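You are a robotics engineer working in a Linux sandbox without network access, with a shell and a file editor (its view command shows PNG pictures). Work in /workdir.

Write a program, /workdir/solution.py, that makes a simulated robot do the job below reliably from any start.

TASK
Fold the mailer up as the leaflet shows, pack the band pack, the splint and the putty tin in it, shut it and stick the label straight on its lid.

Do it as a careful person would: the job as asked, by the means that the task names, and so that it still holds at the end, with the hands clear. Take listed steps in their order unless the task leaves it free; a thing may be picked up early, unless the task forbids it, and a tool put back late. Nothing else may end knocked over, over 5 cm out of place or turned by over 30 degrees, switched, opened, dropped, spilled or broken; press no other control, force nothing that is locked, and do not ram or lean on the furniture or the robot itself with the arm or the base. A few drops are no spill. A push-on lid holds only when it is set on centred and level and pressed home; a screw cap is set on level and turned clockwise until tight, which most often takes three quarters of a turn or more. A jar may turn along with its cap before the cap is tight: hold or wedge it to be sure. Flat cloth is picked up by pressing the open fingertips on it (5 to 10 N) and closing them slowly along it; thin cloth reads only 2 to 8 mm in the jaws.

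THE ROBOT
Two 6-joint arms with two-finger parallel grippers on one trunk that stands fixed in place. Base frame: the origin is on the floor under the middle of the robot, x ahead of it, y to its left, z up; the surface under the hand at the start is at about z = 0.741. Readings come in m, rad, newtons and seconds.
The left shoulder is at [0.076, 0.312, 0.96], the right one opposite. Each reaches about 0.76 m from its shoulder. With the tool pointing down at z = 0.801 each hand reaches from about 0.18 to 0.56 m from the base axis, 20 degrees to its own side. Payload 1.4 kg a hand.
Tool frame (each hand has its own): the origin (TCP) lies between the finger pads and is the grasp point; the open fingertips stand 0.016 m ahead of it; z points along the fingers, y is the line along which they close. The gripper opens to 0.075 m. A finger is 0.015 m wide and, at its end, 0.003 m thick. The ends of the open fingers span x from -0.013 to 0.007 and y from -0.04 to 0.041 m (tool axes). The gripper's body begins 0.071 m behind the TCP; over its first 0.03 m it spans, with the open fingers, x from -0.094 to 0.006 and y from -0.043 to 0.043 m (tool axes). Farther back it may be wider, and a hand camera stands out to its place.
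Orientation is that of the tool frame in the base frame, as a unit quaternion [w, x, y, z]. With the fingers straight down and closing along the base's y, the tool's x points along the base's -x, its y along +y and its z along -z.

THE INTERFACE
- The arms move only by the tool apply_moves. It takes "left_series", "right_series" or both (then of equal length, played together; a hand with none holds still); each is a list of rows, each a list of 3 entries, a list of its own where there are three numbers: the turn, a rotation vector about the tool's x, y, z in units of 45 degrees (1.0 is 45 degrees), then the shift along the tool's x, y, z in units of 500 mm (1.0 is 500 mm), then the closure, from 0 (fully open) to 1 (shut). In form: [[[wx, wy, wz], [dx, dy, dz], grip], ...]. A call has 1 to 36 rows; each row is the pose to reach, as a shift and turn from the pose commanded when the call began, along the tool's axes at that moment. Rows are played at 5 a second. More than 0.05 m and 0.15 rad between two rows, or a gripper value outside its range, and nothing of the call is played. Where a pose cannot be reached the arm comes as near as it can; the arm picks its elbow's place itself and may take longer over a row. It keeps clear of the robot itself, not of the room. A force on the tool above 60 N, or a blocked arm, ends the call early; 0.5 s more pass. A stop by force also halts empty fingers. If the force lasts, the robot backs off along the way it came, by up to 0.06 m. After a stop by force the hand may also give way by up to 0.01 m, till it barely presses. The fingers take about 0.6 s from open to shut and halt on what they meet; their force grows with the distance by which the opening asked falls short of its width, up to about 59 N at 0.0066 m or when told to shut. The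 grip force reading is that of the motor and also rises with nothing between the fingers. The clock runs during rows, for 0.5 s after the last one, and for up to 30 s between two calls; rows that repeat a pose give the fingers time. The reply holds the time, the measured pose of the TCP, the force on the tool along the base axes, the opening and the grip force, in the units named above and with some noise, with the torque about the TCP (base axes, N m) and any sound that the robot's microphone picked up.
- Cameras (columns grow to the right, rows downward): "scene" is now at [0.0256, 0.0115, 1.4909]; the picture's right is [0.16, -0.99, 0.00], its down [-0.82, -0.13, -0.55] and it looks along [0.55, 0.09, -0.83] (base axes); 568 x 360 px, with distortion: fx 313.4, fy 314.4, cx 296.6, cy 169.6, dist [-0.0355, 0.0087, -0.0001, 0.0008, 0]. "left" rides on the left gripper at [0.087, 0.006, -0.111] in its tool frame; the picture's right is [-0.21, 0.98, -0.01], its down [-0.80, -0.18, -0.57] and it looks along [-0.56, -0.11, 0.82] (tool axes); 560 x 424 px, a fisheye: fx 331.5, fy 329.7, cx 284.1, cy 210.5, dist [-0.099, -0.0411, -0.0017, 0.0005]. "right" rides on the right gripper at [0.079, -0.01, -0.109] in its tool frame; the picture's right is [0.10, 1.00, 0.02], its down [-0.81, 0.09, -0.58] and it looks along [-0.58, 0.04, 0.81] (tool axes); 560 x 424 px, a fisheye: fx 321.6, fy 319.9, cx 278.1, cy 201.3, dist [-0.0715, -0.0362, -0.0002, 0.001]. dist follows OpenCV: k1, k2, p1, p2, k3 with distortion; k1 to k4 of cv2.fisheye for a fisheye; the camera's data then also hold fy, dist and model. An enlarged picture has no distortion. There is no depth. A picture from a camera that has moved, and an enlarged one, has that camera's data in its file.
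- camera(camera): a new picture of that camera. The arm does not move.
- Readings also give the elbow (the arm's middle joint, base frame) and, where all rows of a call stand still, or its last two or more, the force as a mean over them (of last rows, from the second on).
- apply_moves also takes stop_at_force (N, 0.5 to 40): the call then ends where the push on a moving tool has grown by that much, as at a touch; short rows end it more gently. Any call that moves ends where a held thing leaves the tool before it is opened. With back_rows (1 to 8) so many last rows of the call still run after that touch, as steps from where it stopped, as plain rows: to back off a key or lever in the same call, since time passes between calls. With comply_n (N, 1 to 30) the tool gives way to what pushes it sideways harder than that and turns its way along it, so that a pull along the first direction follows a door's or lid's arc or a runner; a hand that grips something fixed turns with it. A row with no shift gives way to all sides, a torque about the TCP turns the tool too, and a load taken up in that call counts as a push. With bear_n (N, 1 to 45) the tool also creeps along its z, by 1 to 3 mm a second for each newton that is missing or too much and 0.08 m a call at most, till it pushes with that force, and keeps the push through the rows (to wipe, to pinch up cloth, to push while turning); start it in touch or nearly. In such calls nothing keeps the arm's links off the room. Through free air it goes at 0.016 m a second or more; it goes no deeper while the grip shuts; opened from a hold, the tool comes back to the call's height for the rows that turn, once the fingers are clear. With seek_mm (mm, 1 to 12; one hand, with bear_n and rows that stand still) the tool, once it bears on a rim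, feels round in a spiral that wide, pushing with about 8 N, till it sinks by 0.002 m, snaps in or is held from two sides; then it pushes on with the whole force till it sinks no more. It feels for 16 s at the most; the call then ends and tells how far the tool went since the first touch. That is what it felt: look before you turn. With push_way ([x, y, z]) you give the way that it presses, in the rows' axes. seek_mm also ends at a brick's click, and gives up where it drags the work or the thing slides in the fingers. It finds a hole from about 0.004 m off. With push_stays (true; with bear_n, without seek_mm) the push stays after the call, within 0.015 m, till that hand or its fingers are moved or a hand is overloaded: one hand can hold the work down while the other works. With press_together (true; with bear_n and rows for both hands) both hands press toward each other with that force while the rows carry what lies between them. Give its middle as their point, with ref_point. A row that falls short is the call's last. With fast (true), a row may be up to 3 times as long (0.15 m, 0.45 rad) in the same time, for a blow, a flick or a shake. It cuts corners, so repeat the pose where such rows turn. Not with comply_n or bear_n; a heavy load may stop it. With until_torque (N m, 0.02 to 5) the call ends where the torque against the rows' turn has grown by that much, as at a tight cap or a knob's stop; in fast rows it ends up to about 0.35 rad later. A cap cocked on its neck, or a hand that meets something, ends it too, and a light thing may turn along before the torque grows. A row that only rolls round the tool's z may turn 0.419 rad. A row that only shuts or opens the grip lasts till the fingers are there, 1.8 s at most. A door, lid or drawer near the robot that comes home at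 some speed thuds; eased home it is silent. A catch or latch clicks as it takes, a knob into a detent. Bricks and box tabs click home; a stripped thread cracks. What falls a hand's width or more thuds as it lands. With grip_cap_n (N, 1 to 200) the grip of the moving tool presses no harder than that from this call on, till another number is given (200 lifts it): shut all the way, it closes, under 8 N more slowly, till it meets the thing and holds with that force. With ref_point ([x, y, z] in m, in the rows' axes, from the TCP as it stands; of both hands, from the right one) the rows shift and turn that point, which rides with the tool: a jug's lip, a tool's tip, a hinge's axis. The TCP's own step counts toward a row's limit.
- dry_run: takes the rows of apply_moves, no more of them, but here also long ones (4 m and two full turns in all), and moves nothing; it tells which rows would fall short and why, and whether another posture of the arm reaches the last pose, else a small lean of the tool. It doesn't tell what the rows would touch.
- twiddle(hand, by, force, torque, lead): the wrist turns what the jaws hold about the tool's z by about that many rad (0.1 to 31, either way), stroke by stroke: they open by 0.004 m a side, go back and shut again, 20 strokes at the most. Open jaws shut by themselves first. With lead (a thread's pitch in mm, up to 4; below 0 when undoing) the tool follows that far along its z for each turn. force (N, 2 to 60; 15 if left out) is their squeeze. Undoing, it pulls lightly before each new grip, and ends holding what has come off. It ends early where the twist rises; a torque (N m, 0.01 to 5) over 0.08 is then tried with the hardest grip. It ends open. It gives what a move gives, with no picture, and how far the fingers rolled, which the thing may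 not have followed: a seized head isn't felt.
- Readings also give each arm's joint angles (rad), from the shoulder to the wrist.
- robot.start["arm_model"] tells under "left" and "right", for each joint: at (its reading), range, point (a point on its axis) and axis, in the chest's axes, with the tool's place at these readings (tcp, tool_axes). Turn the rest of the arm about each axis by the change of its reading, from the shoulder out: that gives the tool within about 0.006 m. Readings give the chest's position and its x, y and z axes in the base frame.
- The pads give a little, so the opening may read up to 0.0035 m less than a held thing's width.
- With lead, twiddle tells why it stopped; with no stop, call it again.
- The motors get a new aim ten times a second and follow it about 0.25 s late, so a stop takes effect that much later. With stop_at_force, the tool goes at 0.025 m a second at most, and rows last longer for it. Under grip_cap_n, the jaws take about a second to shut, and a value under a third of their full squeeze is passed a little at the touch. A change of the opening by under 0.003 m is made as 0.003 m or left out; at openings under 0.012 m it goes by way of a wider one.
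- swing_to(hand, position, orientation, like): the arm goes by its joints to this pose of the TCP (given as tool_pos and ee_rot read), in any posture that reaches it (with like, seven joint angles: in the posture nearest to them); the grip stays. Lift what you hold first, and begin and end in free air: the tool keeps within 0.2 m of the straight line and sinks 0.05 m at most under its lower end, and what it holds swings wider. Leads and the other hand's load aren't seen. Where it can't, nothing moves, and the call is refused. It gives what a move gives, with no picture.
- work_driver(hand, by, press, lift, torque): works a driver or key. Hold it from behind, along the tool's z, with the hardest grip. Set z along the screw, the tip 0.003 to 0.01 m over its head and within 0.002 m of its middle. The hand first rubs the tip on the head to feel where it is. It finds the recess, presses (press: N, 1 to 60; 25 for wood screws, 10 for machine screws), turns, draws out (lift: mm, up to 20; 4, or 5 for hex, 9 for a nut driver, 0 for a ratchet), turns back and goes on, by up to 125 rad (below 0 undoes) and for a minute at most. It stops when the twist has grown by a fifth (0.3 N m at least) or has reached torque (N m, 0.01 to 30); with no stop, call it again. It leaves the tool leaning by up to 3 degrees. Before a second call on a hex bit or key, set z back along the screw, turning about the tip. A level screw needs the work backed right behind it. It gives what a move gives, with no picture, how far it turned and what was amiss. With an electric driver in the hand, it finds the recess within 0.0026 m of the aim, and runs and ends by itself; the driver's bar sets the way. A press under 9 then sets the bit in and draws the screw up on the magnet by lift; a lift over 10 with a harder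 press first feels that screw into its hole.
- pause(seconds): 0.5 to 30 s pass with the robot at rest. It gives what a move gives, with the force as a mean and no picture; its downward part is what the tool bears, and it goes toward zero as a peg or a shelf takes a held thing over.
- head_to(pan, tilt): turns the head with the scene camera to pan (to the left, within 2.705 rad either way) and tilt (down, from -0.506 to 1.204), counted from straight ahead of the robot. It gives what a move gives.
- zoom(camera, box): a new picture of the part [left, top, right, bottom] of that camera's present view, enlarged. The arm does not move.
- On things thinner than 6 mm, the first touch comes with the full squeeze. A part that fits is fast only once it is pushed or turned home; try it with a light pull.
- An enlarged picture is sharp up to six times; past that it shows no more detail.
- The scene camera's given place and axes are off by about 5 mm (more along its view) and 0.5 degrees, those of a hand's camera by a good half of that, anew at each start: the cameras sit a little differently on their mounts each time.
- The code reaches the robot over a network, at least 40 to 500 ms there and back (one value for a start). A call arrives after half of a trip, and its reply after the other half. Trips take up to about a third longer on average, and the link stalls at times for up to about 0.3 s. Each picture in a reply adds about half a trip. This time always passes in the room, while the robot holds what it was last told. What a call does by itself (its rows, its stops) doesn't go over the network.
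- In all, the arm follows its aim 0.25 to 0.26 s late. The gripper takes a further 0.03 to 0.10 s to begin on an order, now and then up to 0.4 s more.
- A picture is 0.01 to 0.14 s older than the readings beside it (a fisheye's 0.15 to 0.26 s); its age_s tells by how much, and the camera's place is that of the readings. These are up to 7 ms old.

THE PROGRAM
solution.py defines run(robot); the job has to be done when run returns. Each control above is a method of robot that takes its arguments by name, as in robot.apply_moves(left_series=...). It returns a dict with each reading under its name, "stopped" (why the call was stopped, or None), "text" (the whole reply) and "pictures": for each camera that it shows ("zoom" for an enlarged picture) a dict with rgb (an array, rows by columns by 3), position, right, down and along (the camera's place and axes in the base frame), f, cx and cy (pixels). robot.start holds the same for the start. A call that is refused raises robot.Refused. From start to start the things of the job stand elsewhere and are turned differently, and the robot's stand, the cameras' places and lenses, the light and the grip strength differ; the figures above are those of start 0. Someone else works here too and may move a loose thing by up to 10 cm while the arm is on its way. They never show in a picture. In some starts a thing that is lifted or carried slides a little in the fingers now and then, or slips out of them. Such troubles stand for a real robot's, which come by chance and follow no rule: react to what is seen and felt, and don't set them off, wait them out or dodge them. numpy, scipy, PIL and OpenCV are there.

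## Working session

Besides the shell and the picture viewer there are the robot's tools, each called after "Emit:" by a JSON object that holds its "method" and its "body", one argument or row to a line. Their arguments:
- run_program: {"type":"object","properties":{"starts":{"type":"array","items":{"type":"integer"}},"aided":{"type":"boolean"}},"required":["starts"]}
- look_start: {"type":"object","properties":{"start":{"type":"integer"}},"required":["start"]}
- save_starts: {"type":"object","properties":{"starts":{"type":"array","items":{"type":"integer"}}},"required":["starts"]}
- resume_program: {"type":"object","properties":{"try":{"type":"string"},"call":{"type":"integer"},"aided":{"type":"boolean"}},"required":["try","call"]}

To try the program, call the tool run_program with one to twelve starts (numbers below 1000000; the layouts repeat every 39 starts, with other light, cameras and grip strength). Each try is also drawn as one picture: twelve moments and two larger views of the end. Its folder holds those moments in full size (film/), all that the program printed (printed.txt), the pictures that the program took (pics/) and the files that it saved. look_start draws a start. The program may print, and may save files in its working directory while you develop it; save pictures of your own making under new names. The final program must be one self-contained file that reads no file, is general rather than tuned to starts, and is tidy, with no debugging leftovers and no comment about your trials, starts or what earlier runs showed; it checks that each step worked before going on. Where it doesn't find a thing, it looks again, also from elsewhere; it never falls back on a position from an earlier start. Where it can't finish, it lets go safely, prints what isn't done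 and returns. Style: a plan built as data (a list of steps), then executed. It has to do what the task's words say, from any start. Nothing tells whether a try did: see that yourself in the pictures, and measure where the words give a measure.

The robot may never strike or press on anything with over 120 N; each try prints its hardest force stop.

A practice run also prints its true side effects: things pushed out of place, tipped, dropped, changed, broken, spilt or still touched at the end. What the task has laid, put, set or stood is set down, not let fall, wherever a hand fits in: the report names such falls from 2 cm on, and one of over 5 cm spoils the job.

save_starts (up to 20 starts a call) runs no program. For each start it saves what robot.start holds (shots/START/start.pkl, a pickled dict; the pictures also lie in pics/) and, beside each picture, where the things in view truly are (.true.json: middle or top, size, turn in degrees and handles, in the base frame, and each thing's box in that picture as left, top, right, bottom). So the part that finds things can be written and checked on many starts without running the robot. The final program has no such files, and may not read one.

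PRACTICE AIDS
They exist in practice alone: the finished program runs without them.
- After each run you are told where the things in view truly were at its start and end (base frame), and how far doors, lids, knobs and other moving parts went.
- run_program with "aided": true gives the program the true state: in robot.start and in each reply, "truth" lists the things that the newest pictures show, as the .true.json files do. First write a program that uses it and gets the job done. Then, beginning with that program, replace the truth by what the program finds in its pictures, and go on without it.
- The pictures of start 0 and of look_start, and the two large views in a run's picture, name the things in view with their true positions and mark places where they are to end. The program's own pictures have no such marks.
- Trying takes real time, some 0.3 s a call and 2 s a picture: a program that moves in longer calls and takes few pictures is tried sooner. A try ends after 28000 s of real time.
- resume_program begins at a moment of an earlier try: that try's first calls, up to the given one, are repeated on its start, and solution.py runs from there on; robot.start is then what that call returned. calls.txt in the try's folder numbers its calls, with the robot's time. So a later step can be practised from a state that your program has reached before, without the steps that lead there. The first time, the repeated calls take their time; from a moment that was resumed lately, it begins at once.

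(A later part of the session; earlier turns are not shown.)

```bash
cd /workdir && cat src/look.py src/slide.py
```

```text
# ---------------------------------------------------------------- looking

HEAD_POSES = ((0.05, 1.0), (0.5, 0.9), (-0.45, 0.9))


class Eyes:
    """The head camera, with what is known of the error in its given pose."""

    def __init__(self, rig):
        self.rig, self.correction, self.head, self.whole = rig, np.eye(4), None, None

    def corrected(self, reply, camera):
        view = View(reply["pictures"][camera])
        view.pose = view.given @ self.correction
        return view

    def turn(self, head):
        if head != self.head:
            self.head = head
            self.rig.note(self.rig.robot.head_to(pan=head[0], tilt=head[1]))
            self.rig.wait()
            self.overview()

    def overview(self):
        self.whole = self.corrected(self.rig.robot.camera(camera="scene"), "scene")
        return self.whole

    def close_up(self, point, half_width, half_height):
        """An enlarged view that shows so many metres round a point."""
        whole = self.whole
        half = np.minimum(whole.focal * (half_width, half_height) / apply(inverse(whole.pose), point)[2], whole.size / 2 - 1)
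        middle = np.clip(whole.project(point), half, whole.size - half)
        box = [int(v) for v in (*(middle - half), *(middle + half))]
        return self.corrected(self.rig.robot.zoom(camera="scene", box=box), "zoom")

    def search(self, what, find):
        """Calls find() with the head turned this way and that till it gives something."""
        for head in HEAD_POSES:
            self.turn(head)
            with contextlib.suppress(Trouble):
                if (found := find()) is not None:
                    return found
        raise Trouble(f"the {what} is not to be seen")


def find_blank(bench):
    """Finds the flat blank, and by its known shape the table's height and the head camera's tilt."""
    eyes = bench.eyes

    def find():
        eyes.correction = np.eye(4)
        fit = MailerFit(eyes.overview(), bench.mailer[2, 3])
        guess = fit.unpack(fit.locate(fit.state(bench.mailer, bench.angles), range(0, 360, 10)))[0]
        view = eyes.close_up(apply(guess, HUB), 0.33, 0.26)
        x, agree = fit_outline(view, greenness(view.rgb),
                               lambda x: apply(about(view.given[:3, 3], (-x[4], -x[5], 0)) @ level(*x[:4]), BLANK_OUTLINE),
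                               np.array([*guess[:3, 3], yaw_of(guess), 0, 0]), np.array([0.02, 0.02, 0.015, 0.05, 0.01, 0.01]),
                               (14, 8, 5, 3, 2))
        return (x, view) if agree[apply(level(*x[:4]), BLANK_OUTLINE[0])[:, 0] > IN_SIGHT].mean() > 0.7 else None

    x, view = eyes.search("mailer", find)
    bench.mailer = level(*x[:4])
    eyes.correction = inverse(view.given) @ about(view.given[:3, 3], (x[4], x[5], 0)) @ view.given
    eyes.whole.pose = eyes.whole.given @ eyes.correction
    bench.table_hue = table_hue(eyes.whole, x[2])
    bench.edge = near_edge(eyes.whole, x[2], bench.table_hue)


def find_mailer(bench):
    """Measures the mailer's place and creases."""
    eyes, height = bench.eyes, bench.mailer[2, 3]
    guesses = [bench.seen] + [bench.angles] * (bench.angles != bench.seen)

    def find():
        mailer = bench.mailer
        for turns in ((-30, -15, 0, 15, 30), range(0, 360, 15)):
            fit = MailerFit(eyes.close_up(apply(mailer, HUB), 0.33, 0.26), height, bench.locked_creases())
            mailer, angles, cover = fit.track(mailer, guesses, turns)
            if cover > 0.86:
                return mailer, angles
            whole = MailerFit(eyes.overview(), height)
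            mailer = whole.unpack(whole.locate(whole.state(mailer, bench.seen), [0]))[0]
        return (mailer, angles) if cover > 0.75 else None

    mailer, bench.seen = eyes.search("mailer", find)
    bench.shift(mailer)
    bench.angles = dict(bench.seen)


def item_near(bench, name, spot):
    """Measures a thing if it shows in a close view of a spot; else gives None."""
    height = bench.mailer[2, 3]
    for _ in range(2):
        view = bench.eyes.close_up(spot, 0.13, 0.1)
        spot = next(spot_item(view, name, height), None)
        if spot is None:
            break
        if view.inside(view.project(spot), 100):
            on_card = panel_at(apply(inverse(bench.mailer), spot)) == 0
            if item := fit_item(view, name, spot, height + CARD * on_card, bench.table_hue):
                bench.put(name, item)
            return item
    return None


def find_item(bench, name):
    eyes, height = bench.eyes, bench.mailer[2, 3]

    def spots():
        if name in bench.items:
            yield bench.items[name].place[:3, 3]
        yield from spot_item(eyes.overview(), name, height)
        for y in (0.33, -0.33):
            yield from spot_item(eyes.close_up(np.array([0.45, y, height]), 0.37, 0.3), name, height)

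    eyes.search(name, lambda: next(filter(None, (item_near(bench, name, spot) for spot in spots())), None))


def glance_at_items(bench):
    for name in loose_items(bench):
        with contextlib.suppress(Trouble):
            find_item(bench, name)


def find_label(bench):
    def find():
        guess = spot_label(bench.eyes.overview(), bench.mailer[2, 3], bench.table_hue)
        return None if guess is None else fit_label(bench.eyes.close_up(guess[:3, 3], 0.12, 0.1), guess)

    bench.label = bench.eyes.search("label", find)
    bench.things["feeder"] = box_points(bench.label @ FEEDER_FOOT, FEEDER)


def survey(bench, attempt):
    """Finds all that is on the table."""
    bench.step_back()
    find_blank(bench)
    find_label(bench)
    for name in ITEMS:
        find_item(bench, name)
    bench.eyes.turn(HEAD_POSES[0])
    bench.things["leaflet"] = standing_things(bench.eyes.whole, bench.mailer[2, 3],
                                              [*bench.things.values(), apply(bench.mailer, RIM)])
    bench.achieved.add("survey")


def viewpoints(bench, hand, count):
    """Tool poses, as unlike as can be, from which a hand's camera sees the flat blank."""
    looks = TURNS @ bench.arms[hand].mount[:3, 2]
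    turns, looks = TURNS[looks[:, 2] < -0.65], looks[looks[:, 2] < -0.65]
    T = pose(turns, apply(bench.mailer, HUB / 2) + 0.12 * looks / looks[:, 2:] + bench.random.normal(0, 0.025, looks.shape) * (1, 1, 0.5))
    q, reach = solve_arm(hand, T)
    usable = (reach > 0.12) & (T[:, 2, 2] < -0.45) & (bench.room(hand).clearance(T, 0) > 0.035)
    if usable.sum() < count:
        raise Trouble(f"the {hand} hand cannot get over the blank")
    T, q = T[usable], q[usable]
    chosen = [np.argmin(np.linalg.norm(q - solve_arm(hand, PARKED[hand])[0], axis=1))]
    while len(chosen) < count:
        chosen.append(np.argmax(np.linalg.norm(q[:, None] - q[chosen], axis=2).min(1)))
    return T[chosen[:1] + sorted(chosen[1:], key=lambda k: q[k, 5])]


def camera_over_blank(view, mailer):
    """The true pose of a hand's camera that sees the flat blank, or None."""
    teal, red, outline = tealness(view.rgb), view.rgb[..., 0], apply(mailer, BLANK_OUTLINE)
    table = greenness(view.rgb) < -0.1 * red - 3
    if table.mean() < 0.02:
        return None
    fingers = cv2.erode(((teal < 0.3) & (red < 0.5 * np.median(red[table]))).astype(np.uint8), np.ones((5, 5)))
    hidden = np.where(cv2.dilate(fingers, np.ones((11, 11))) > 0, np.float32(np.nan), np.float32(0))
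    flanks, teal = outline[0] + np.multiply.outer((-7, 7), outline[1] - outline[0]), teal + hidden
    turns = np.stack(np.meshgrid(*[np.linspace(-8, 8, 9) * DEG] * 3), -1).reshape(-1, 3)
    view.pose = max(view.pose @ pose(rot(turns)), key=lambda T: np.nansum(-np.diff(sample(teal, view.project(flanks, T)), axis=0)))
    place, agreeing = fit_camera(view, greenness(view.rgb) + hidden, outline, (0.04, 0.015), (24, 16, 10, 6, 4, 3))
    return place if agreeing > 110 else None


def calibrate(bench, attempt, hand):
    """Learns how a hand's true pose differs from the read one, from its camera's views of the flat blank."""
    arm, mailer, seen = bench.arms[hand], bench.mailer, []

    def misses(x):
        q, cameras = (np.array(part) for part in zip(*seen))
        errors = Arm.USUAL + x * Arm.SPREAD
        off = inverse(cameras @ inverse(arm.camera_mount(errors))) @ arm.true_at(q, gravity_torques(hand, q), errors)
        return np.concatenate([off[:, :3, 3].ravel() / 0.0008, rotvec(off[:, :3, :3]).ravel() / 0.004, x])

    arm.errors = Arm.USUAL
    for T in viewpoints(bench, hand, 10):
        bench.travel(hand, T, 0)
        bench.rig.wait()
        view = View(bench.rig.robot.camera(camera=hand)["pictures"][hand])
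        view.pose = arm.at @ arm.camera_mount()
        if (camera := camera_over_blank(view, mailer)) is not None:
            seen.append((solve_arm(hand, arm.read)[0], camera))
            fit = least_squares(misses, np.zeros(len(Arm.USUAL)), loss="soft_l1", f_scale=2)
            arm.errors = Arm.USUAL + fit.x * Arm.SPREAD
    bench.step_back()
    find_mailer(bench)
    if len(seen) >= 7 and np.percentile(np.abs(fit.fun), 85) < 2.5 + attempt and gap(mailer, bench.mailer)[0] < 2 * MM:
        bench.achieved.add(f"{hand} hand")


# ---------------------------------------------------------------- putting the mailer where the hands can work

@dataclass
class Stand:
    """Where the mailer should lie for a step. Spots are (x, y, radius) in its frame, in mm."""

    ahead: float  # of the robot
    bare: tuple = ()  # spots where the fingers need the bare table
    hidden: tuple = ()  # spots where nothing to be packed should be left
    rehearsed: bool = True


# Inner corners of the flat blank (mm), each with the normals of its two edges, which point into the card.
NOTCHES = np.array([np.array([(x, y, 0), *(rot(np.outer(normals, EZ) * DEG) @ EX)]) * (s, 1, 1)
                    for x, y, *normals in ((0, -110, 45, 135), (157, -62, 90, 180), (157, 62, 180, 270),
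                                           (102, 122, 135, 268), (88, 240, 180, 255)) for s in (1, -1)[:1 + bool(x)]])


def carried_along(bench, stop, frames, **more):
    """The same stop with the mailer at each of these poses."""
    return [replace(stop, poses=step @ stop.poses, force=step[:3, :3] @ stop.force, without=tuple(PANELS)[1:], **more)
            for step in inverse(bench.mailer) @ frames]


def off_notch(notch, gap_mm):
    """The point (mm) that lies so far from both edges of a notch."""
    return notch[0] - gap_mm * (notch[1] + notch[2]) / (1 + notch[1] @ notch[2])


def faces(notch, other):
    """Whether a finger stays in a notch when it pushes toward the other one."""
    return np.all(notch[1:] @ unit(other[0] - notch[0]) > notch[1] @ notch[2] + 0.2)


def wedging(bench, notch, other, frames):
    """Stops that set shut fingertips on the table in a notch and push toward another one, all along a way."""
    edges = TURNS @ (FINGER_EDGES[4:8] - FINGER_EDGES[:4]).T
    overhang = np.max(notch[1:] @ edges / np.maximum(edges[:, 2:], 1e-6), (1, 2))  # which would ride up on the card
    costs = np.where(overhang < 0.42, np.maximum(0, overhang / 0.3) ** 2, np.inf) + near(2, -EZ, 60)(TURNS)

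    def stop(off, high=0, push=0.0, press=0.0):
        return touch(off_notch(notch, off) + high * EZ, EZ, lambda _: costs, speed=0.06,
                     force=push * unit(other[0] - notch[0]) - press * EZ)

    way = carried_along(bench, stop(7, 0, 4, 2.5), frames)
    for later, step in zip(way[1:], np.diff(apply(inverse(bench.mailer) @ frames, notch[0] * MM), axis=0)):
        later.force = later.force + 1.5 * step / max(np.linalg.norm(step), 0.01)
    return ([stop(17, 25), stop(17), stop(17, 0, 0, 3), stop(3, 0, 0, 2.5)] + way
            + [carried_along(bench, last, frames[-1:])[0] for last in (stop(10, 0, 0, 1), stop(17, 25))])


def plan_sliding(bench, frames):
    """A stroke for each hand that takes the flat blank along a way, or None."""
    pairs = [(a, b) for a in NOTCHES for b in NOTCHES if np.any(a != b) and faces(a, b) and faces(b, a)]
    tips = [apply(frames, np.array([off_notch(notch, 17) for notch in pair]) * MM) for pair in pairs]
    strains = [np.sum((points[..., :2] - ((0.38, 0.22), (0.38, -0.22))) ** 2 * (4, 1)) for points in tips]
    for k in np.argsort(strains):
        if bench.inland(tips[k]).min() > 0.01 and np.diff(tips[k][..., 1]).max() < 0.05:
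            with contextlib.suppress(Trouble):
                strokes = [bench.plan(hand, wedging(bench, *pairs[k][::-SIDE[hand]], frames)) for hand in HANDS]
                left, right = (np.array(bench.pushed(stroke))[:, None] for stroke in strokes)
                if all(bench.room("left", other=(B, 1)).from_robot(A, 1) > 0.015 for A, B in zip(left, right)):
                    return strokes
    return None


def slide(bench, frames):
    """Slides the flat blank along a way between the fingertips of both hands, as far as they can go with it."""
    for count in range(min(len(frames), 7), 1, -1):
        if strokes := plan_sliding(bench, frames[:count]):
            bench.play(*[bench.begin(stroke)[:-2] for stroke in strokes])
            for _ in range(2):
                for stroke in strokes:
                    lag = bench.mailer[:3, :3].T @ bench.short_of(stroke[:-2])
                    stroke.stops[-3].force += np.clip(110 * lag, -2, 2) * (1, 1, 0)
                bench.play(*[stroke[-3:-2] for stroke in strokes])
            bench.play(*[stroke[-2:] for stroke in strokes])
            bench.mailer = frames[count - 1]
            return
    raise Trouble("the hands cannot get at the blank's corners")


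def drag(bench, frames):
    """Takes the mailer along a way by its standing front wall."""
    hand = nearer_hands(frames[len(frames) // 2])[0]
    grasp = astride("front", SIDE[hand] * 20, -96, bench.angles, [bench.angles["front"]], 90 + SIDE[hand] * np.arange(-10, 41, 10))
    stroke = bench.plan(hand, [replace(grasp, closure=closure_for(44))] + carried_along(bench, grasp, frames[1:], speed=0.05))
    bench.clamp(hand, stroke.poses[0], 0)
    del bench.holds[hand]
    bench.play(stroke[1:])
    bench.home_in(hand, stroke.poses[-1], 3 * MM)
    bench.holds[hand] = stroke.poses[-1], np.zeros(3)
    bench.shift(frames[-1])


def outline_of(bench):
    places = folded(bench.angles)
    return np.vstack([apply(places[name], along_outline(panel[3], 0.03)[0]) for name, panel in PANELS.items()])


def from_fixtures(bench):
    return distances(bench.things["feeder"], bench.things["leaflet"])


def best_place(bench, stand, action, content):
    """The pose of the mailer nearest to a stand's at which an action can be planned; content favours the present one."""
    here = np.array([*bench.mailer[:2, 3], yaw_of(bench.mailer)])
    scales = np.array([0.025, 0.06, 8 * DEG])
    wanted = np.array([stand.ahead, 0.04, -90 * DEG]) + scales * bench.whim[0] * (1.5, 1, 0.5)
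    offsets = np.stack(np.meshgrid(np.arange(-3, 6, 0.25), np.arange(-2, 4.5, 0.25), np.arange(-3, 3.1, 0.5)), -1).reshape(-1, 3)
    offsets = np.vstack([wrap(here - wanted) / scales, offsets])
    x, y, yaw = (wanted + offsets * scales).T
    places = level(x, y, bench.mailer[2, 3], yaw)
    far = from_fixtures(bench)
    spare = np.minimum(far[cells(apply(places, outline_of(bench)))].min(1) - 0.015,
                       bench.inland(apply(places, PANELS["floor"][3])).min(1))
    for spot in np.array(stand.bare) * MM:
        points = apply(places, spot * (1, 1, 0))
        spare = np.minimum.reduce([spare, far[cells(points)] - spot[2], bench.inland(points) - 0.012])
    costs = np.where(spare > 0.008, np.sum(offsets ** 2, 1), np.inf)
    costs[0] = np.sum(offsets[0] ** 2) if spare[0] > 0 else np.inf
    ranks = np.sqrt(costs)
    ranks[0] -= content
    for _ in range(30):
        k = np.argmin(ranks)
        if np.isfinite(ranks[k]) and (not stand.rehearsed or bench.rehearse(action, places[k])):
            return places[k] if k else bench.mailer
        ranks[np.linalg.norm(offsets - offsets[k], axis=1) < 0.9] = np.inf
    raise Trouble("there is no place for the mailer where the hands have room")


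def frames_through(bench, stations, counts):
    """Poses of the mailer along stations (x and y of its hub, its yaw), with so many steps between each two."""
    legs = [stations[..., k, None, :] + np.diff(stations, axis=-2)[..., k, None, :] * np.arange(1, count + 1)[:, None] / count
            for k, count in enumerate(counts) if count]
    x, y, yaw = np.moveaxis(np.concatenate([stations[..., :1, :], *legs], -2), -1, 0)
    return level(x, y, bench.mailer[2, 3], yaw) @ pose(None, -HUB)


def way_to(bench, goal):
    """Poses that take the mailer to a goal on the table, clear of the fixtures and past few loose things."""
    start, end = (np.append(apply(T, HUB)[:2], yaw_of(T)) for T in (bench.mailer, goal))
    turn = wrap(end[2] - start[2])
    end[2] = start[2] + turn
    vias = [start[:2], end[:2], *GRID[75:145:7, 160:280:8, :2].reshape(-1, 2)]
    stations = np.array([[start, end, end, end]] + [[start, (*via, start[2] + a * turn), (*via, start[2] + b * turn), end]
                                                    for via in vias for a, b in ((0, 1), (0.5, 0.5), (0, 0), (1, 1))])
    legs = np.linalg.norm(np.diff(stations, axis=1) * (1, 1, 0.17), axis=2)
    frames = frames_through(bench, stations, (6, 10, 6))
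    swept = cells(apply(frames.reshape(-1, 4, 4), outline_of(bench)).reshape(len(frames), -1, 3))
    gaps = from_fixtures(bench)[swept].min(1)
    costs = legs.sum(1) + 0.01 * (legs > 0).sum(1) + 20 * np.maximum(0, min(0.025, gaps.max()) - gaps)
    costs += 20 * np.maximum(0, 0.09 - bench.inland(stations).min(1))
    costs += sum(0.1 * (distances(bench.things[name])[swept].min(1) < 0.012) for name in loose_items(bench))
    k = np.argmin(costs)
    return frames_through(bench, stations[k], np.ceil(legs[k] / 0.04 - 0.01).astype(int))


def spot_points(place, spots, scale=1.0):
    rings = np.vstack([share * rim_of((2, 2, 0), True)[0][::4] for share in (0.3, 0.65, 1)])
    return [apply(place, ((x, y, 0) + scale * radius * rings) * MM) for x, y, radius in spots]


def bring_to(bench, attempt, stand, action):
    """Moves the mailer to the best place for an action, after taking loose things out of its way."""
    for round_ in range(14):
        glance_at_items(bench)
        frames = way_to(bench, best_place(bench, stand, action, 0.7 + 0.1 * round_))
        needed = spot_points(frames[-1], stand.bare, 0.6 + 0.25 * attempt) + spot_points(frames[-1], stand.hidden)
        if len(frames) > 1:
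            needed += [apply(blend(A, B, np.array([0.5, 1])), outline_of(bench)).reshape(-1, 3) for A, B in zip(frames, frames[1:])]
        from_needed, from_card = distances(*needed), distances(apply(bench.mailer, outline_of(bench)))
        in_the_way = [name for name in loose_items(bench) if from_needed[cells(bench.things[name])].min()
                      < min(0.012, from_card[cells(bench.things[name])].min())]
        if stand.rehearsed and len(frames) == 1 and not bench.rehearse(action, bench.mailer, loose_items(bench)):
            in_the_way += [name for name in loose_items(bench) if not bench.rehearse(action, bench.mailer, [name])]
        if in_the_way:
            set_aside(bench, min(in_the_way, key=lambda name: bench.items[name].place[0, 3]), frames[-1], needed)
        elif len(frames) > 1:
            (drag if bench.angles["front"] > 60 else slide)(bench, frames)
        else:
            return
        bench.step_back()
        find_mailer(bench)
```

```bash
cd /workdir && cat src/pack.py src/shut.py src/label.py; cat exp/dev.py; cat v.sh r.sh; cat exp/go.py
```

```text
# ---------------------------------------------------------------- packing

GRIP_TILTS = np.arange(-24, 57, 8)


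def turned(place, *degrees):
    return place @ pose(rot(np.outer(degrees, EZ) * DEG))


def gripping(name, places, opening, high=0, **more):
    """A stop with the fingers across a thing's width, for some places (mailer's frame); the first is liked best."""
    turns = rot(np.outer((0, 180), EZ) * DEG)[:, None] @ rot(np.outer(GRIP_TILTS, -EY) * DEG) @ axes(-EZ, -EX)
    poses = (places[:, None] @ touch((0, 0, 4), EZ, turns=turns.reshape(-1, 3, 3)).poses).reshape(-1, 4, 4)
    tilts = np.resize(GRIP_TILTS, len(poses))
    costs = ((tilts - 20) / 60) ** 2 + 0.4 * (np.arange(len(poses)) >= 2 * len(GRIP_TILTS))
    return Stop(pose(None, high * MM * EZ) @ poses, costs, closure=closure_for(opening), grasps=1e3 * tilts,
                **{"without": (name,), **more})


def carrying(bench, name, places, spare, high):
    """Stops that lift a thing so high, set it down at one of the places and let go by so many mm."""
    item = bench.items[name]
    here = turned(inverse(bench.mailer) @ item.place, *(range(0, 180, 15) if name == TIN else (0, -8, 8)))
    width = item.size[1] / MM
    wide, loose = min(75, width + 28), min(75, width + spare)
    return [gripping(name, here, wide, 60), gripping(name, here, wide), gripping(name, here, width, high),
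            gripping(name, places, width, high, swing=170), gripping(name, places, width, 24),
            gripping(name, places, width, speed=0.03, without=tuple(ITEMS)), gripping(name, places, loose, without=tuple(ITEMS)),
            gripping(name, places, loose, 24, speed=0.04), gripping(name, places, loose, 85)]


def hooking(bench, name, hand):
    """Stops that draw the nearer end of a far thing toward the shoulder, which turns it lengthwise to the arm."""
    item = bench.items[name]
    here, toward = inverse(bench.mailer) @ item.place, unit(apply(inverse(item.place), ARM_BASE[hand]) * (1, 1, 0))
    way = toward if name == TIN else unit(toward + np.sign(toward) * EY)
    start = -0.05 * way if name == TIN else np.sign(toward) * (item.size * (0.3, -0.5, 0) - 0.024 * EY) - 0.006 * toward
    return [touch(apply(here, start + way * pull * MM) / MM + high * EZ, EZ, near(2, -EZ, 70), without=(name,), speed=0.05)
            for pull, high in ((0, 45), (0, 5), (45, 5), (85, 5), (75, 45))]


def seats(bench, name):
    """Where a thing may lie in the box: the cartons at its ends, clear of the wings, and the tin between them.

    A carton goes in with its outer edge raised, which keeps the thick part of the finger off the side wall.
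    """
    edges = {}
    for other, item in bench.items.items():
        if other not in (name, TIN) and other in bench.achieved:
            x = (inverse(bench.mailer) @ item.place)[0, 3]
            edges[np.sign(x)] = x - np.sign(x) * item.size[1] / 2
    if name == TIN:
        return [turned(level((edges.get(-1, -0.03) + edges.get(1, 0.03)) / 2, 0.008, CARD, 0), 90, 75, 105)]
    width = bench.items[name].size[1]
    return [about((s * (0.078 - width), 0, CARD), -s * 14 * DEG * EY) @ turned(level(s * (0.078 - width / 2), 0.005, CARD, 0), 90)
            for s in (1, -1) if s not in edges]


def is_inside(bench, name):
    x, y, _ = (inverse(bench.mailer) @ bench.items[name].place)[:3, 3]
    return abs(x) < 0.08 and abs(y) < 0.04


def loose_items(bench):
    return [name for name in ITEMS if name not in bench.achieved]


def free_spots(bench, name, mailer, needed):
    """Places in easy reach where a thing is out of the way of the work on a mailer at this pose."""
    place = bench.items[name].place
    shoulder = ARM_BASE[nearer_hands(place)[0]]
    taken = [cloud for other, cloud in bench.things.items() if other != name]
    taken += [apply(bench.mailer @ T, PANEL_POINTS[panel]) for panel, T in folded(bench.angles).items() if panel]
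    room, reach = distances(*taken, *needed), np.linalg.norm((GRID - shoulder)[..., :2], axis=2)
    from_work = distances(box_points(mailer @ pose(None, HUB), (0.56, 0.4, 0.01)))
    liking = np.minimum(room, 0.11) + 0.5 * np.minimum(from_work, 0.12) - 0.3 * np.abs(reach - 0.36)
    liking -= 0.05 * np.linalg.norm((GRID - place[:3, 3])[..., :2], axis=2)
    liking[(room < 0.06) | (bench.inland(GRID) < 0.07) | (GRID[..., 0] < 0.28) | (np.abs(GRID[..., 1]) > 0.55)] = -np.inf
    for _ in range(3):
        spot = GRID.reshape(-1, 3)[liking.argmax()]
        if np.isfinite(liking.max()):
            yield turned(inverse(bench.mailer) @ level(*spot[:2], bench.mailer[2, 3], 0), 0, -30, 30, -60, 60, 90)
        liking[np.linalg.norm(GRID - spot, axis=2) < 0.06] = -np.inf


def nearer_hands(place):
    return HANDS if place[1, 3] > 0 else HANDS[::-1]


def plan_carrying(bench, name, choices, spare, high):
    for hand in nearer_hands(bench.items[name].place):
        with contextlib.suppress(Trouble):
            return bench.plan(hand, *(carrying(bench, name, places, spare, high) for places in choices))
    return None


def carry(bench, name, stroke):
    """Plays a carrying stroke, feeling by the jaws' opening whether the thing is still between them."""
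    hand, rig, arm, item = stroke.hand, bench.rig, bench.arms[stroke.hand], bench.items[name]

    def feel():
        if abs(arm.opening - item.size[1]) > 9 * MM:
            raise Trouble(f"the {name} is not between the fingers")

    held = Stroke(hand, [replace(stop, closure=1) for stop in stroke.stops], stroke.poses)
    bench.play(bench.begin(stroke)[:1])
    bench.home_in(hand, stroke.poses[1], 1.5 * MM)
    if np.linalg.norm(bench.short_of(stroke[:2])) > 7 * MM:
        raise Trouble(f"the fingers do not get down beside the {name}")
    rig.grip(hand, 1, grip_cap_n=5)
    feel()
    bench.play(held[2:3])
    feel()
    arm.load = 0.04
    del bench.things[name]
    bench.play(bench.begin(held[3:5]))
    bench.put(name, replace(item, place=stroke.poses[5] @ inverse(stroke.poses[1]) @ item.place))
    feel()
    bench.home_in(hand, stroke.poses[4])
    stroke.poses[5:] = pose(None, apply(arm.aim, TIP) - apply(stroke.poses[4], TIP)) @ stroke.poses[5:]
    bench.play(held[5:6])
    rig.grip(hand, stroke.stops[6].closure, grip_cap_n=200)
    arm.load = 0.0
    bench.play(stroke[7:])


def hook(bench, name):
    hand = nearer_hands(bench.items[name].place)[0]
    bench.play(bench.begin(bench.plan(hand, hooking(bench, name, hand))))


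def set_aside(bench, name, mailer, needed=()):
    """Lays a thing on a free spot; if it is out of the hands' reach, draws it nearer."""
    for places in free_spots(bench, name, mailer, needed):
        if stroke := plan_carrying(bench, name, [places], 28, 40):
            return carry(bench, name, stroke)
    return hook(bench, name)


def pack(bench, attempt, name):
    if not is_inside(bench, name):
        stroke = plan_carrying(bench, name, seats(bench, name), 7, 92)
        if not stroke:
            return set_aside(bench, name, bench.mailer)
        carry(bench, name, stroke)
        bench.step_back()
        find_mailer(bench)
        find_item(bench, name)
    if is_inside(bench, name):
        bench.achieved.add(name)
    return None


# ---------------------------------------------------------------- shutting the lid

def flap_spot(hand, flap, radius):
    """A place of the flat blank (mm) on a flap of the lid, so far from its crease."""
    return (SIDE[hand] * 20, 244 + radius) if flap == "tuck" else (SIDE[hand] * (92.2 + radius), 186)


def flap_bending(hand, flap, angles):
    """Stops that take a flap of the standing lid by its faces and bend it forward."""
    s, now = SIDE[hand], angles[flap]
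    over, press = (82, 5) if flap == "tuck" else (100, 2)
    rest = 0.62 * (over - 12)
    skews = np.arange(20, 71, 10)

    def stop(angle, opening=0, back=0):
        grasp = astride(flap, *flap_spot(hand, flap, 20), {**angles, flap: angle}, [angle], 270 - s * skews,
                        closure=closure_for(opening), force=(0, 0, 0 if opening else -press), speed=0.08)
        return replace(grasp, poses=grasp.poses @ pose(None, -back * MM * EZ), costs=np.tile((skews / 30 - 1.6) ** 2, 2))

    return ([stop(now, 40, 65), stop(now, 40), stop(now)] + [stop(angle) for angle in np.linspace(now, over, 6)[1:]]
            + [stop(0.78 * over), stop(rest), stop(rest, 40), stop(rest, 40, 5), stop(rest, 40, 65)])


def flap_nipping(hand, flap, angles):
    """Stops that roll a bent flap over with one finger and nip it flat against the lid."""
    lid, now = folded(angles)["lid"][:3, :3], angles[flap]
    inward, out = lid[:, 2], lid @ np.cross(EZ, PANELS[flap][2])

    def stop(angle, off=0):
        then = {**angles, flap: angle}
        place = folded(then)[flap]
        point = apply(place, np.array([*flap_spot(hand, flap, 38), 0]) * MM) / MM + off * out
        opening = 38 * math.sin(max(angle, 90) * DEG) + np.interp(angle, (110, 135, 170), (16, 7, 2))
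        like = both(near(2, -out, 70), near(1, inward, np.interp(angle, (90, 150), (30, 17)), True))
        push = np.interp(angle, (now, now + 40, 130, 170), (0, 1, 0.8, 0)) * (5 if flap == "tuck" else 3.2)
        return touch(point, -place[:3, 2], like, inward, angles=then, closure=closure_for(opening), speed=0.04,
                     without=(flap, "lid"), force=-push * out)

    way = [stop(now, 22)] + [stop(angle) for angle in np.linspace(now, 172, 7)]
    return way + eased([stop(95, 30)] + [stop(angle) for angle in (95, 115, 135, 155)])


def work_flaps(bench, *strokes):
    strokes = [bench.begin(stroke) for stroke in strokes]
    for part, dwell in ((slice(2), 0.5), (slice(2, -5), 6), (slice(-5, -2), 0.5)):
        bench.play(*(stroke[part] for stroke in strokes))
        bench.rig.wait(dwell)
    bench.play(*(stroke[-2:] for stroke in strokes))
    for stroke in strokes:
        flap = stroke.stops[-1].without[0]
        bench.angles[flap] = stroke.stops[-1].angles[flap]


def bend_wings(bench, attempt):
    """Bends both wings at once: their twists on the box then cancel."""
    work_flaps(bench, *(bench.plan(hand, flap_bending(hand, f"{hand} wing", bench.angles)) for hand in HANDS))


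def fold_tuck(bench, attempt):
    stops = flap_nipping if bench.angles["tuck"] > 30 else flap_bending
    work_flaps(bench, bench.plan("left", stops("left", "tuck", bench.angles)))


def fold_wing(bench, attempt, hand):
    s, angles = SIDE[hand], bench.angles
    stroke = bench.plan(hand, flap_nipping(hand, f"{hand} wing", angles))
    grasps = [astride("front", -s * x, -96, angles, [angles["front"]], 90 - s * np.arange(0, 41, 10)) for x in (0, 20, 40)]
    bench.clamp(OTHER[hand], bench.holding_pose(OTHER[hand], either(grasps), [stroke], 18), 18)
    work_flaps(bench, stroke)


def lid_lowering(hand, angles):
    """Stops that lower the lid by its fold: one finger pushes the lid, the other guides the tuck behind the front wall."""
    x, flaps = SIDE[hand] * 25, ("lid", "tuck", "front", "left wing", "right wing")

    def stop(angle, wider=0, guide=0.0, press=0.0, high=0):
        then, lean = {**angles, "lid": angle}, np.interp(angle, (0, 70, 90), (-12, 38, 15))
        place, slant = folded(then)["lid"], min(angle - lean, 34) * DEG
        opening = 26 / math.cos(slant)
        point = apply(place, np.array([x, 231 - opening * math.sin(slant), 0]) * MM) / MM
        turns, costs = leaning(-EY, lean, (0,))
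        return touch(point + high * (EZ - 0.25 * place[:3, 2]), -place[:3, 2], lambda _: costs, EY, turns, angles=then,
                     closure=closure_for(opening + wider), force=place[:3, :3] @ (0, -guide, press), without=flaps, speed=0.05)

    return ([stop(angles["lid"], 12, high=40), stop(angles["lid"], 12, high=14)]
            + [stop(angle, 0, 3.5, 2 * bool(k)) for k, angle in enumerate(np.linspace(angles["lid"], 73, 7))]
            + [stop(75, 30, 0, 3), stop(84, 30, 0, 5), stop(90, 30, 0, 10), stop(90, 30), stop(90, 30, high=40)])


def shut_lid(bench, attempt):
    stroke = bench.plan("left", lid_lowering("left", bench.angles))
    bench.play(bench.begin(stroke)[:-2])
    bench.rig.wait(3)
    bench.play(stroke[-2:])
    bench.angles["lid"] = 90


# ---------------------------------------------------------------- the label
# Its frame: origin in its middle, x along its long side, y from the edge that overhangs the feeder to the far one.

LABEL_SEAT = pose(None, np.array([13, 0, 65]) * MM)


def corner_grasp(frame, point, slope, roll=0, opening=0, back=0, **more):
    """A stop with the fingers on both faces of the label's near right corner, which is at a point (mm) of a frame.

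    Where the wrist needs it, the tool is a little steeper and less rolled.
    """
    skews = np.arange(-52, 69, 8)
    flat = np.array([axes(z, s * np.cross(EZ, z)) for s in (1, -1) for z in rot(np.outer(skews, EZ) * DEG) @ EY])
    easings = np.array([(steeper, less * roll) for steeper in (0, 7, 14) for less in (0, 0.5, 1)])
    turns = np.vstack([rot(-EX * (slope + steeper) * DEG) @ rot(EY * (roll - less) * DEG) @ flat for steeper, less in easings])
    poses = frame @ pose(turns, np.array(point) * MM - turns @ TIP) @ pose(None, -back * MM * EZ)
    costs = np.add.outer(np.sum((easings / 12) ** 2, 1), np.tile((skews / 30) ** 2, 2)).ravel()
    return Stop(poses, costs, closure=closure_for(opening), without=("feeder", "lid"),
                grasps=1e3 * np.resize(np.arange(len(flat)), len(turns)), **more)


def label_peeling(frame):
    """Stops that take the label's overhanging corner and peel it off the feeder, its outer edge first."""
    return ([corner_grasp(frame, (42, -34, 0), 6, 0, *jaws) for jaws in ((30, 45), (30, 0), (0, 0))]
            + [corner_grasp(frame, (42, -33, high), 20, roll, force=pull * EZ, speed=0.02)
               for high, roll, pull in ((6, 0, 2.5), (8, -6, 4), (10, -12, 4))]
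            + [corner_grasp(frame, (42, -30, high), 20, roll) for high, roll in ((60, -8), (100, 0))])


def label_laying():
    """Stops that lay the hanging label on the lid, its far edge first, and draw the fingers out from under it."""
    return [corner_grasp(LABEL_SEAT, *station, speed=0.03, swing=90) for station in (
        ((42, -11, 85), 32, 16), ((42, -11, 57), 32, 16), ((42, -23, 42), 32, 10), ((42, -29, 27), 32, 5),
        ((42, -32, 11), 32, 0), ((42, -28, 17), 32, 0, 14), ((62, -48, 29), 32, 0, 14))]


def label_pressing():
    """Stops that press the label on, spot by spot, with the shut fingertips."""
    spots = [(x, y) for row, y in enumerate((29, 0, -25)) for x in (-31, 0, 33)[::1 if row % 2 else -1]]
    return [touch(LABEL_SEAT[:3, 3] / MM + (x, y, high), EZ, near(2, (-0.3, 0.2, -1), 35), force=-press * EZ,
                  without=("lid",)) for x, y in spots for high, press in ((16, 0), (1, 0), (0, 7), (0, 7), (16, 0))]


def stick_label(bench, attempt):
    """The left hand keeps the lid down, which the glue would else draw open."""
    peeling = label_peeling(inverse(bench.mailer) @ bench.label)
    stroke = bench.plan("right", peeling + label_laying())
    laying, pressing = stroke[len(peeling):], bench.plan("right", label_pressing())
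    bench.play(bench.begin(stroke)[:1])
    bench.home_in("right", stroke.poses[1])
    bench.rig.grip("right", 1)
    bench.play(stroke[3:len(peeling)])
    bench.hold([(-74, y) for y in (-20, 0)], laying, pressing, press=6, height=66)
    bench.play(laying[:1])
    bench.home_in("right", laying.poses[0])
    bench.play(laying[1:-2])
    bench.rig.wait(2)
    bench.play(laying[-2:-1])
    bench.play(laying[-1:])
    bench.play(bench.begin(pressing))
    bench.achieved.add("label")

# ---- development helpers
import time,pickle,traceback,base64,zlib
np.set_printoptions(formatter={'float':lambda v:'%.0f'%v},linewidth=200)
_LOG=open('log.txt','w')
NOW=[0,0]
def log(*a):
    _LOG.write(' '.join(map(str,a))+'\n');_LOG.flush()
def print(*a): log('PRINT',*a)
TRUE_NAMES={'front wall':'front','back wall':'back','lid':'lid','tuck flap':'tuck'};SHORT={'front':'F','back':'B','lid':'lid','tuck':'tuck'}
for _s in HANDS:
    for _n,_m,_k in (('front ear','front ear','fe'),('back ear','back ear','be'),('outer wall','outer','o'),('wall top','top','t'),('inner wall','inner','i'),('lid wing','wing','w')):
        TRUE_NAMES[f'{_s} {_n}']=f'{_s} {_m}';SHORT[f'{_s} {_m}']=_s[0].upper()+_k
TRUTH={};TRUE_ANGLES={};FRESH=set()
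def take_truth(r):
    if r.get('truth'): FRESH.clear()
    for t in r.get('truth') or []:
        TRUTH[t['name']]=t
        if 'now' in t and t['name'][7:] in TRUE_NAMES: TRUE_ANGLES[TRUE_NAMES[t['name'][7:]]]=t['now'];FRESH.add(TRUE_NAMES[t['name'][7:]])
KNOWN=('stops so far','time_s','chest','head pan','left joints','right joints')+tuple(h+'_'+k for h in HANDS for k in ('tool','ee','contact','moment','opening','grip','joint','elbow','mean'))
def callers(n=7): return '>'.join(f.name for f in traceback.extract_stack()[-n-2:-2] if f.name[0] not in '_<' and f.name not in('play','move','note','execute','perform'))
def wrapped(owner,name):
    def deco(f):
        space=globals() if owner is None else None
        old=space[name] if space else getattr(owner,name)
        def _new(*a,**k): return f(old,*a,**k)
        space.__setitem__(name,_new) if space else setattr(owner,name,_new)
    return deco
@wrapped(Eyes,'corrected')
def _(old,self,r,camera):
    _moved(r);return old(self,r,camera)
def _moved(r):
    before=dict(TRUTH);take_truth(r);NOW[1]+=1
    for n in ('mailer','label',*ITEMS):
        c,d=before.get(n),TRUTH.get(n)
        if c and not VERB[0] and (math.dist(c['centre'],d['centre'])>.004 or abs(c['yaw']-d['yaw'])>2) and not (n!='mailer' and re.search('carry|label',callers(14))) and not (n=='mailer' and re.search('slide|drag',callers(14))):
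            log('   MOVED',n,f"[{NOW[0]:.0f}s]",np.subtract(d['centre'],c['centre'])*1000,'%.0f'%(d['yaw']-c['yaw']),callers())
@wrapped(Rig,'note')
def _(old,self,r):
    NOW[0]=r['time_s'];_moved(r)
    e=' ; '.join(l for l in r['text'].replace(r['stopped'] or '@','').split('\n') if l and not l.startswith(KNOWN))
    if e or r['stopped']: log('   >>',f"[{r['time_s']:.0f}s]",r['stopped'] or '',e[:200],callers())
    return old(self,r)
def true_mailer():
    m=TRUTH['mailer'];return level(*m['centre'][:2],(m['centre'][2]+sum(m['foot_top_z']))/3-0.0015,m['yaw']*DEG)
def pstr(T): return f"{T[:3,3]*1000} {yaw_of(T)/DEG:.0f}"
def estr(T,t,period=360): return f"err{(T[:2,3]-t['centre'][:2])*1000} {wrap(yaw_of(T)/DEG-t['yaw'],period):.1f}" if t else ''
def astr(b):
    s=''
    for n,k in SHORT.items():
        a,t=b.angles[n],TRUE_ANGLES.get(n,0)
        if 'top' in n: continue
        if 'inner' in n: h=n.split()[0];a,t=rolled(b.angles,h),t+TRUE_ANGLES.get(h+' top',0)
        if n in b.locked_creases() and abs(a-t)<4: continue
        if abs(a)>2.5 or n in FRESH and abs(t)>4: s+=f" {k}={a:.0f}"+(f"(!{t:.0f})" if n in FRESH and abs(a-t)>4 else '')
    return s
@wrapped(MailerFit,'track')
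def _(old,*a):
    r=old(*a);COVER.append(r[2]);return r
COVER=[]
@wrapped(None,'find_mailer')
def _(old,b):
    COVER.clear();t=time.process_time()
    try: old(b)
    finally: log(f"  SEEN [{NOW[0]:.0f}s] {pstr(b.mailer)} {estr(b.mailer,TRUTH.get('mailer'))} c{np.array(COVER)*100} {time.process_time()-t:.0f}s |"+astr(b))
@wrapped(None,'find_blank')
def _(old,b):
    old(b);log(f"  BLANK {pstr(b.mailer)} {estr(b.mailer,TRUTH.get('mailer'))} dz{(b.mailer[2,3]-true_mailer()[2,3])*1e3 if TRUTH else 0:.1f} edge {b.edge[0]:.3f} {b.edge[1]:.2f}")
@wrapped(None,'find_item')
def _(old,b,n):
    was=b.items.get(n)
    try: old(b,n)
    except Trouble: log('  ITEM',n,'NOT FOUND');raise
    i,t=b.items[n],TRUTH.get(n)
    if not was or gap(was.place,i.place)[0]>.003 or 'pack' in callers(2): log(f"  ITEM {n} {pstr(i.place)} {estr(i.place,t,180)} size{i.size*1e3}",*((np.array(t['size'])*1e3,'tilt',t['tilt']) if t else ()),'in',pstr(inverse(b.mailer)@i.place))
@wrapped(None,'find_label')
def _(old,b):
    old(b);t=TRUTH.get('label');log(f"  LABEL {pstr(b.label)} {estr(b.label,t)}",'dz%.1f'%((b.label[2,3]-t['centre'][2])*1e3) if t else '')
def snapshot(b):
    d={k:v for k,v in vars(b).items() if k not in('rig','arms','eyes','random','items')};d['items']={n:vars(i) for n,i in b.items.items()}
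    return dict(bench=d,arms={h:(a.errors,a.mount) for h,a in b.arms.items()},correction=b.eyes.correction,call=NOW[1])
SNAPS=[]
@wrapped(None,'perform')
def _(old,b,step,attempt):
    SNAPS.append(pickle.loads(pickle.dumps(snapshot(b))));pickle.dump(SNAPS,open('snaps.pkl','wb'))
    log(f"STEP [{NOW[0]:.0f}s #{NOW[1]}] {step.what} ({attempt}) cpu {time.process_time():.0f}");old(b,step,attempt)
@wrapped(Trouble,'__init__')
def _(old,self,*a):
    old(self,*a);self.where=callers(6)
Trouble.__str__=lambda self:self.args[0]+' @'+self.where
def resumed(robot,blob):
    s=pickle.loads(zlib.decompress(base64.b64decode(blob)));r=robot.pause(seconds=0.5)
    for h in HANDS: r['pictures'].update(robot.camera(camera=h)['pictures'])
    robot.start=r;b=Bench(Rig(robot));vars(b).update(s['bench']);b.items={n:Item(**i) for n,i in b.items.items()};b.eyes.correction=s['correction']
    for h,a in b.arms.items(): a.errors,a.mount=s['arms'][h];b.rig.come_to_rest(h)
    b.eyes.turn(HEAD_POSES[0]);NOW[1]+=s['call']+3;return b
def state(b,tag,*hands):
    s=f"   [{NOW[0]:.0f}s] {tag}: ";Mi=inverse(b.mailer)
    for h in hands:
        a=b.arms[h];s+=f"{h[0]} tip{apply(Mi@a.at,TIP)*1000} z{(Mi@a.at)[:3,2]*9} F{Mi[:3,:3]@a.force} o{a.opening*1000:.0f} "
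    log(s,' '.join(f"{SHORT[n]}={a:.0f}" for n,a in TRUE_ANGLES.items() if n in FRESH and abs(a-b.seen[n])>5))
VERB=[0];SHOT=[]
@wrapped(Bench,'play')
def _(old,self,*sts,**k):
    n=len(sts[0].stops);step=VERB[0] or n
    for i in range(0,n,step):
        ps=[st[i:i+step] for st in sts];old(self,*ps,**k)
        if SHOT and not k: shot(self,*SHOT)
        if VERB[0] or not k and n>5: state(self,f"{i+len(ps[0].stops)}/{n} lag"+''.join(f"{self.mailer[:3,:3].T@self.short_of(p)*1000}" for p in ps),*[p.hand for p in ps],*(self.holds if not VERB[0] or HOLDS else ()))
HOLDS=[]
def shot(b,p=(0,0,30),w=.16): b.eyes.close_up(apply(b.mailer,np.array(p)*MM),w,w*.7)
def why(b,hand,stop):
    r=b.room(hand,stop.angles,stop.without,(PARKED[OTHER[hand]],1.));T=b.mailer@stop.poses;ok=solve_arm(hand,T)[1]>.04
    log('why: reach',ok.sum(),'of',len(ok));T=T[ok]
    if not len(T): return
    g=r.clearance(T,stop.closure,True);F=folded({**b.angles,**stop.angles})
    for k in np.argsort(-g)[:1]:
        parts={n:apply(b.mailer@F[n],PANEL_POINTS[n]) for n in PANELS if n not in stop.without};parts={n:p[p[:,2]>b.mailer[2,3]+.005] for n,p in parts.items()};parts.update({n:p for n,p in b.things.items() if n not in stop.without})
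        far=whole_arm(OTHER[hand],PARKED[OTHER[hand]],1.)
        base=Room(hand,r.table,np.zeros((0,3)),far).clearance(T[k:k+1],stop.closure,True)[0]
        gs={n:Room(hand,-1,p,far).clearance(T[k:k+1],stop.closure,True)[0] for n,p in parts.items() if len(p)}
        log('  why z',(inverse(b.mailer)@T[k])[:3,2]*9,'x',(inverse(b.mailer)@T[k])[:3,0]*9,'table/trunk %.0f other %.0f'%(base*1e3,r.from_robot(T[k:k+1],stop.closure)[0]*1e3),{n:round(v*1e3) for n,v in gs.items() if v<.006})
WHY=[1]
@wrapped(Bench,'plan')
def _(old,self,hand,*choices):
    try: return old(self,hand,*choices)
    except Trouble as e:
        m=re.search(r'stop (\d+)',str(e))
        if m and WHY[0] and not re.search('slide|carrying|rehearse',callers(12)): why(self,hand,choices[-1][int(m[1])])
        raise
@wrapped(Room,'route')
def _(old,self,start,goal,closure,random):
    try: return old(self,start,goal,closure,random)
    except Trouble:
        E=np.array([start,goal]);log('why route: gaps',self.clearance(E,closure)*1e3,'robot',self.from_robot(E,closure)*1e3,'room',solve_arm(self.hand,E)[1]*100,'at',(E[:,:3,3]*1e3).ravel(),closure);raise
@wrapped(None,'camera_over_blank')
def _(old,view,mailer):
    NOW[1]+=1;guess=view.pose;c=old(view,mailer);CAL.append('-' if c is None else '%.0f/%.1f'%(gap(guess,c)[0]*1e3,gap(guess,c)[1]/DEG))
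    if len(CAL)==10: log('  CAL',*CAL);CAL.clear()
    return c
CAL=[]
for _n in ('slide','drag'):
    @wrapped(None,_n)
    def _(old,b,frames,n=_n):
        old(b,frames);log(f"  {n.upper()} {len(frames)} to {pstr(frames[-1])}, got to {pstr(b.mailer)}")
for _n in ('carry','hook'):
    @wrapped(None,_n)
    def _(old,b,name,*a,n=_n):
        s=pstr(b.items[name].place);old(b,name,*a);log(f"  {n.upper()} {name} {s} to {pstr(b.items[name].place)}")
@wrapped(Bench,'rehearse')
def _(old,b,action,mailer,items=()):
    def act(*a):
        try: action(*a)
        except Trouble as e: log('   not at',pstr(mailer),e.args[0][4:],'hold'*('hold' in e.where),*items);raise
    return old(b,act,mailer,items)
@wrapped(None,'execute')
def _(old,b,plan):
    t=time.time()
    try: return old(b,plan)
    except Exception: log('CRASH',*['\n  '+l.strip()[:170] for l in traceback.format_exc().split('\n') if l.strip() and l.strip()[0] not in '~^'][-5:]);return []
    finally: SNAPS.append(snapshot(b));pickle.dump(SNAPS,open('snaps.pkl','wb'));log(f"END [{NOW[0]:.0f}s #{NOW[1]}] real {time.time()-t:.0f} cpu {time.process_time():.0f}")
# sh v.sh RUN FROMCALL TOCALL [grep -v pattern]: compact log
awk -v a=$2 -v b=$3 '/^STEP/{n=$3; gsub(/[^0-9]/,"",n); p=(n+0>=a && n+0<b)} p' /workdir/runs/$1/log.txt | grep -vE "${4:-^@}" | sed -E 's/ err\[[^]]*\] -?[0-9.]+ c\[9[0-9]\] [0-9]+s//; s/ cpu [0-9]+//; s/\[[0-9]+s\] //; s/ 7[345][0-9]\]/]/g; s/ o0 / /g; s/ of its stroke//' | tr -s ' ' | cut -c1-${W:-190}
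# sh r.sh RUN CALL EXP : builds a resuming solution.py
cd /workdir; sh b.sh $3; python3 tools/res.py $1 $2 >> solution.py; python3 -m py_compile solution.py
def go(b):
    b.attempts.clear();left=execute(b,PLAN);b.recover();log('LEFT',[s.what for s in left][:1])
```

```bash
cd /workdir && cat tools/surv.py; ls shots | wc -l; ls shots | tr '\n' ' '; ls runs/114_start23/pics | head -8; cat tools/top.py | head -40
```

```text
import sys,glob,json;sys.path.insert(0,'/workdir/tools')
from fake import *
from solution import *
from builtins import print
def load(f):
    p=json.load(open(f[:-3]+'json'));p['rgb']=cv2.imread(f)[...,::-1].copy();return p
if __name__=='__main__':
  ims=[]
  for d in sorted(glob.glob('/workdir/runs/'+sys.argv[1])):
    st=int(d.split('start')[1]);f=Fake(st%39);f.start['pictures']['scene']=p=load(sorted(glob.glob(d+'/pics/*scene.png'))[1]);b=Bench(Rig(f));S.TRUTH.update(f.truth);S.log=lambda *a:0
    try: find_blank(b)
    except Trouble as e: print(st,e);continue
    v=b.eyes.whole;h=b.mailer[2,3];im=p['rgb'][...,::-1].copy()
    def dots(P,c):
        for u in v.project(P).reshape(-1,2): cv2.circle(im,tuple(int(k) for k in u),1,c,-1)
    L=spot_label(v,h,b.table_hue);known=[apply(b.mailer,RIM)];s=''
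    if L is not None: known.append(box_points(L@FEEDER_FOOT,FEEDER));s+=estr(L,f.truth['label'])
    for n in ITEMS:
        q=spot_item(v,n,h);t=f.truth[n];s+=f" {n[:4]}{None if q is None else (q[:2]-t['centre'][:2])*1e3}";known.append(box_points(level(*t['centre'][:2],h,t['yaw']*DEG),t['size']))
    lf=standing_things(v,h,known);dots(lf[::10],(0,0,255));dots(np.array([(b.edge[0]+b.edge[1]*y,y,h) for y in np.linspace(-.6,.6,40)]),(0,255,255));dots(apply(b.mailer,RIM[::4]),(255,0,255))
    print(st,estr(b.mailer,f.truth['mailer']),'label',s,'leaf',*((lf.min(0)[:2]*1e3,lf.max(0)[:2]*1e3) if len(lf) else ()),'edge %.3f %.2f'%b.edge);ims.append(cv2.resize(im[:300,30:540],None,fx=.72,fy=.72,interpolation=cv2.INTER_AREA))
  ims+=[ims[0]*0]*(-len(ims)%4);cv2.imwrite('/workdir/tmp/m.jpg',np.vstack([np.hstack(ims[k:k+4]) for k in range(0,len(ims),4)]))
40
0 1 10 11 12 13 14 15 16 17 18 19 2 20 21 22 23 24 25 26 27 28 29 3 30 31 32 33 34 35 36 37 38 39 4 5 6 7 8 9 000_left.json
000_left.png
000_right.json
000_right.png
000_scene.json
000_scene.png
006_scene.json
006_scene.png
"""top views of layouts with the first planned way; python3 tools/top.py 20 23 ..."""
import sys,os,pickle,numpy as np,cv2
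sys.path.insert(0,'/workdir/tools');import fake;from fake import S
fake.EDGES,fake.LEAF=pickle.load(open('/workdir/tools/edges.pkl','rb'))
def bench(st):
    f=fake.Fake(st);fake.stub(f,st);b=S.Bench(S.Rig(f));S.survey(b,0);return b
def draw(b,frames=(),txt=''):
    im=np.full((330,520,3),255,np.uint8);px=lambda p:np.stack([260-p[...,1]*380,330-p[...,0]*380],-1).astype(np.int32)
    ys=np.array([-.7,.7]);cv2.polylines(im,[px(np.c_[b.edge[0]+b.edge[1]*ys,ys])],0,(0,90,160),1)
    for n,c in b.things.items():
        for p in px(c): cv2.circle(im,tuple(map(int,p)),1,{'feeder':(90,90,90),'leaflet':(200,120,0)}.get(n,(0,0,220)),-1)
    for T,col in [(T,(200,200,200)) for T in frames[1:-1]]+[(b.mailer,(0,150,0))]+[(T,(200,0,200)) for T in frames[-1:]]:
        for n,P in S.PANELS.items(): cv2.polylines(im,[px(S.apply(T@S.folded(b.angles)[n],P[3]))],1,col,1)
    for h in S.HANDS: cv2.circle(im,tuple(map(int,px(S.ARM_BASE[h]))),4,0,-1)
    cv2.putText(im,txt,(3,14),0,.5,0);return im
def sheet(ims,c=3):
    ims=ims+[ims[0]*0]*(-len(ims)%c);cv2.imwrite('/workdir/tmp/top.png',np.vstack([np.hstack(ims[i:i+c]) for i in range(0,len(ims),c)]))
if __name__=='__main__':
    ims=[]
    for st in map(int,sys.argv[1:]):
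        b=bench(st)
        try: fr=S.way_to(b,S.best_place(b,S.FLAT,S.prise_front,.7))
        except S.Trouble: fr=b.mailer[None]
        ims.append(draw(b,fr,f'{st} {S.pstr(b.mailer)} -> {S.pstr(fr[-1])}'))
    sheet(ims)
def snap(run,call):
    s=[s for s in pickle.load(open(f'/workdir/runs/{run}/snaps.pkl','rb')) if s['call']>=call][0];b=S.Bench(S.Rig(fake.Fake(int(run.split('start')[1])%39)))
    vars(b).update(s['bench']);b.items={n:S.Item(**i) for n,i in b.items.items()};b.eyes.correction=s['correction']
    for h,a in b.arms.items(): a.read=a.told=a.sent=b.rig.robot.T[h]=S.PARKED[h];a.closure=1
    return b
```

```bash
cd /workdir && cat > tmp/e.py <<'E'
import cv2,numpy as np,glob
ims=[]
for st in (23,13):
    f=sorted(glob.glob(f'runs/114_start{st}/pics/*scene.png'))[1];ims.append(cv2.imread(f))
cv2.imwrite('tmp/m.png',np.hstack(ims))
E
python3 tmp/e.py
```

```text
(no output)
```

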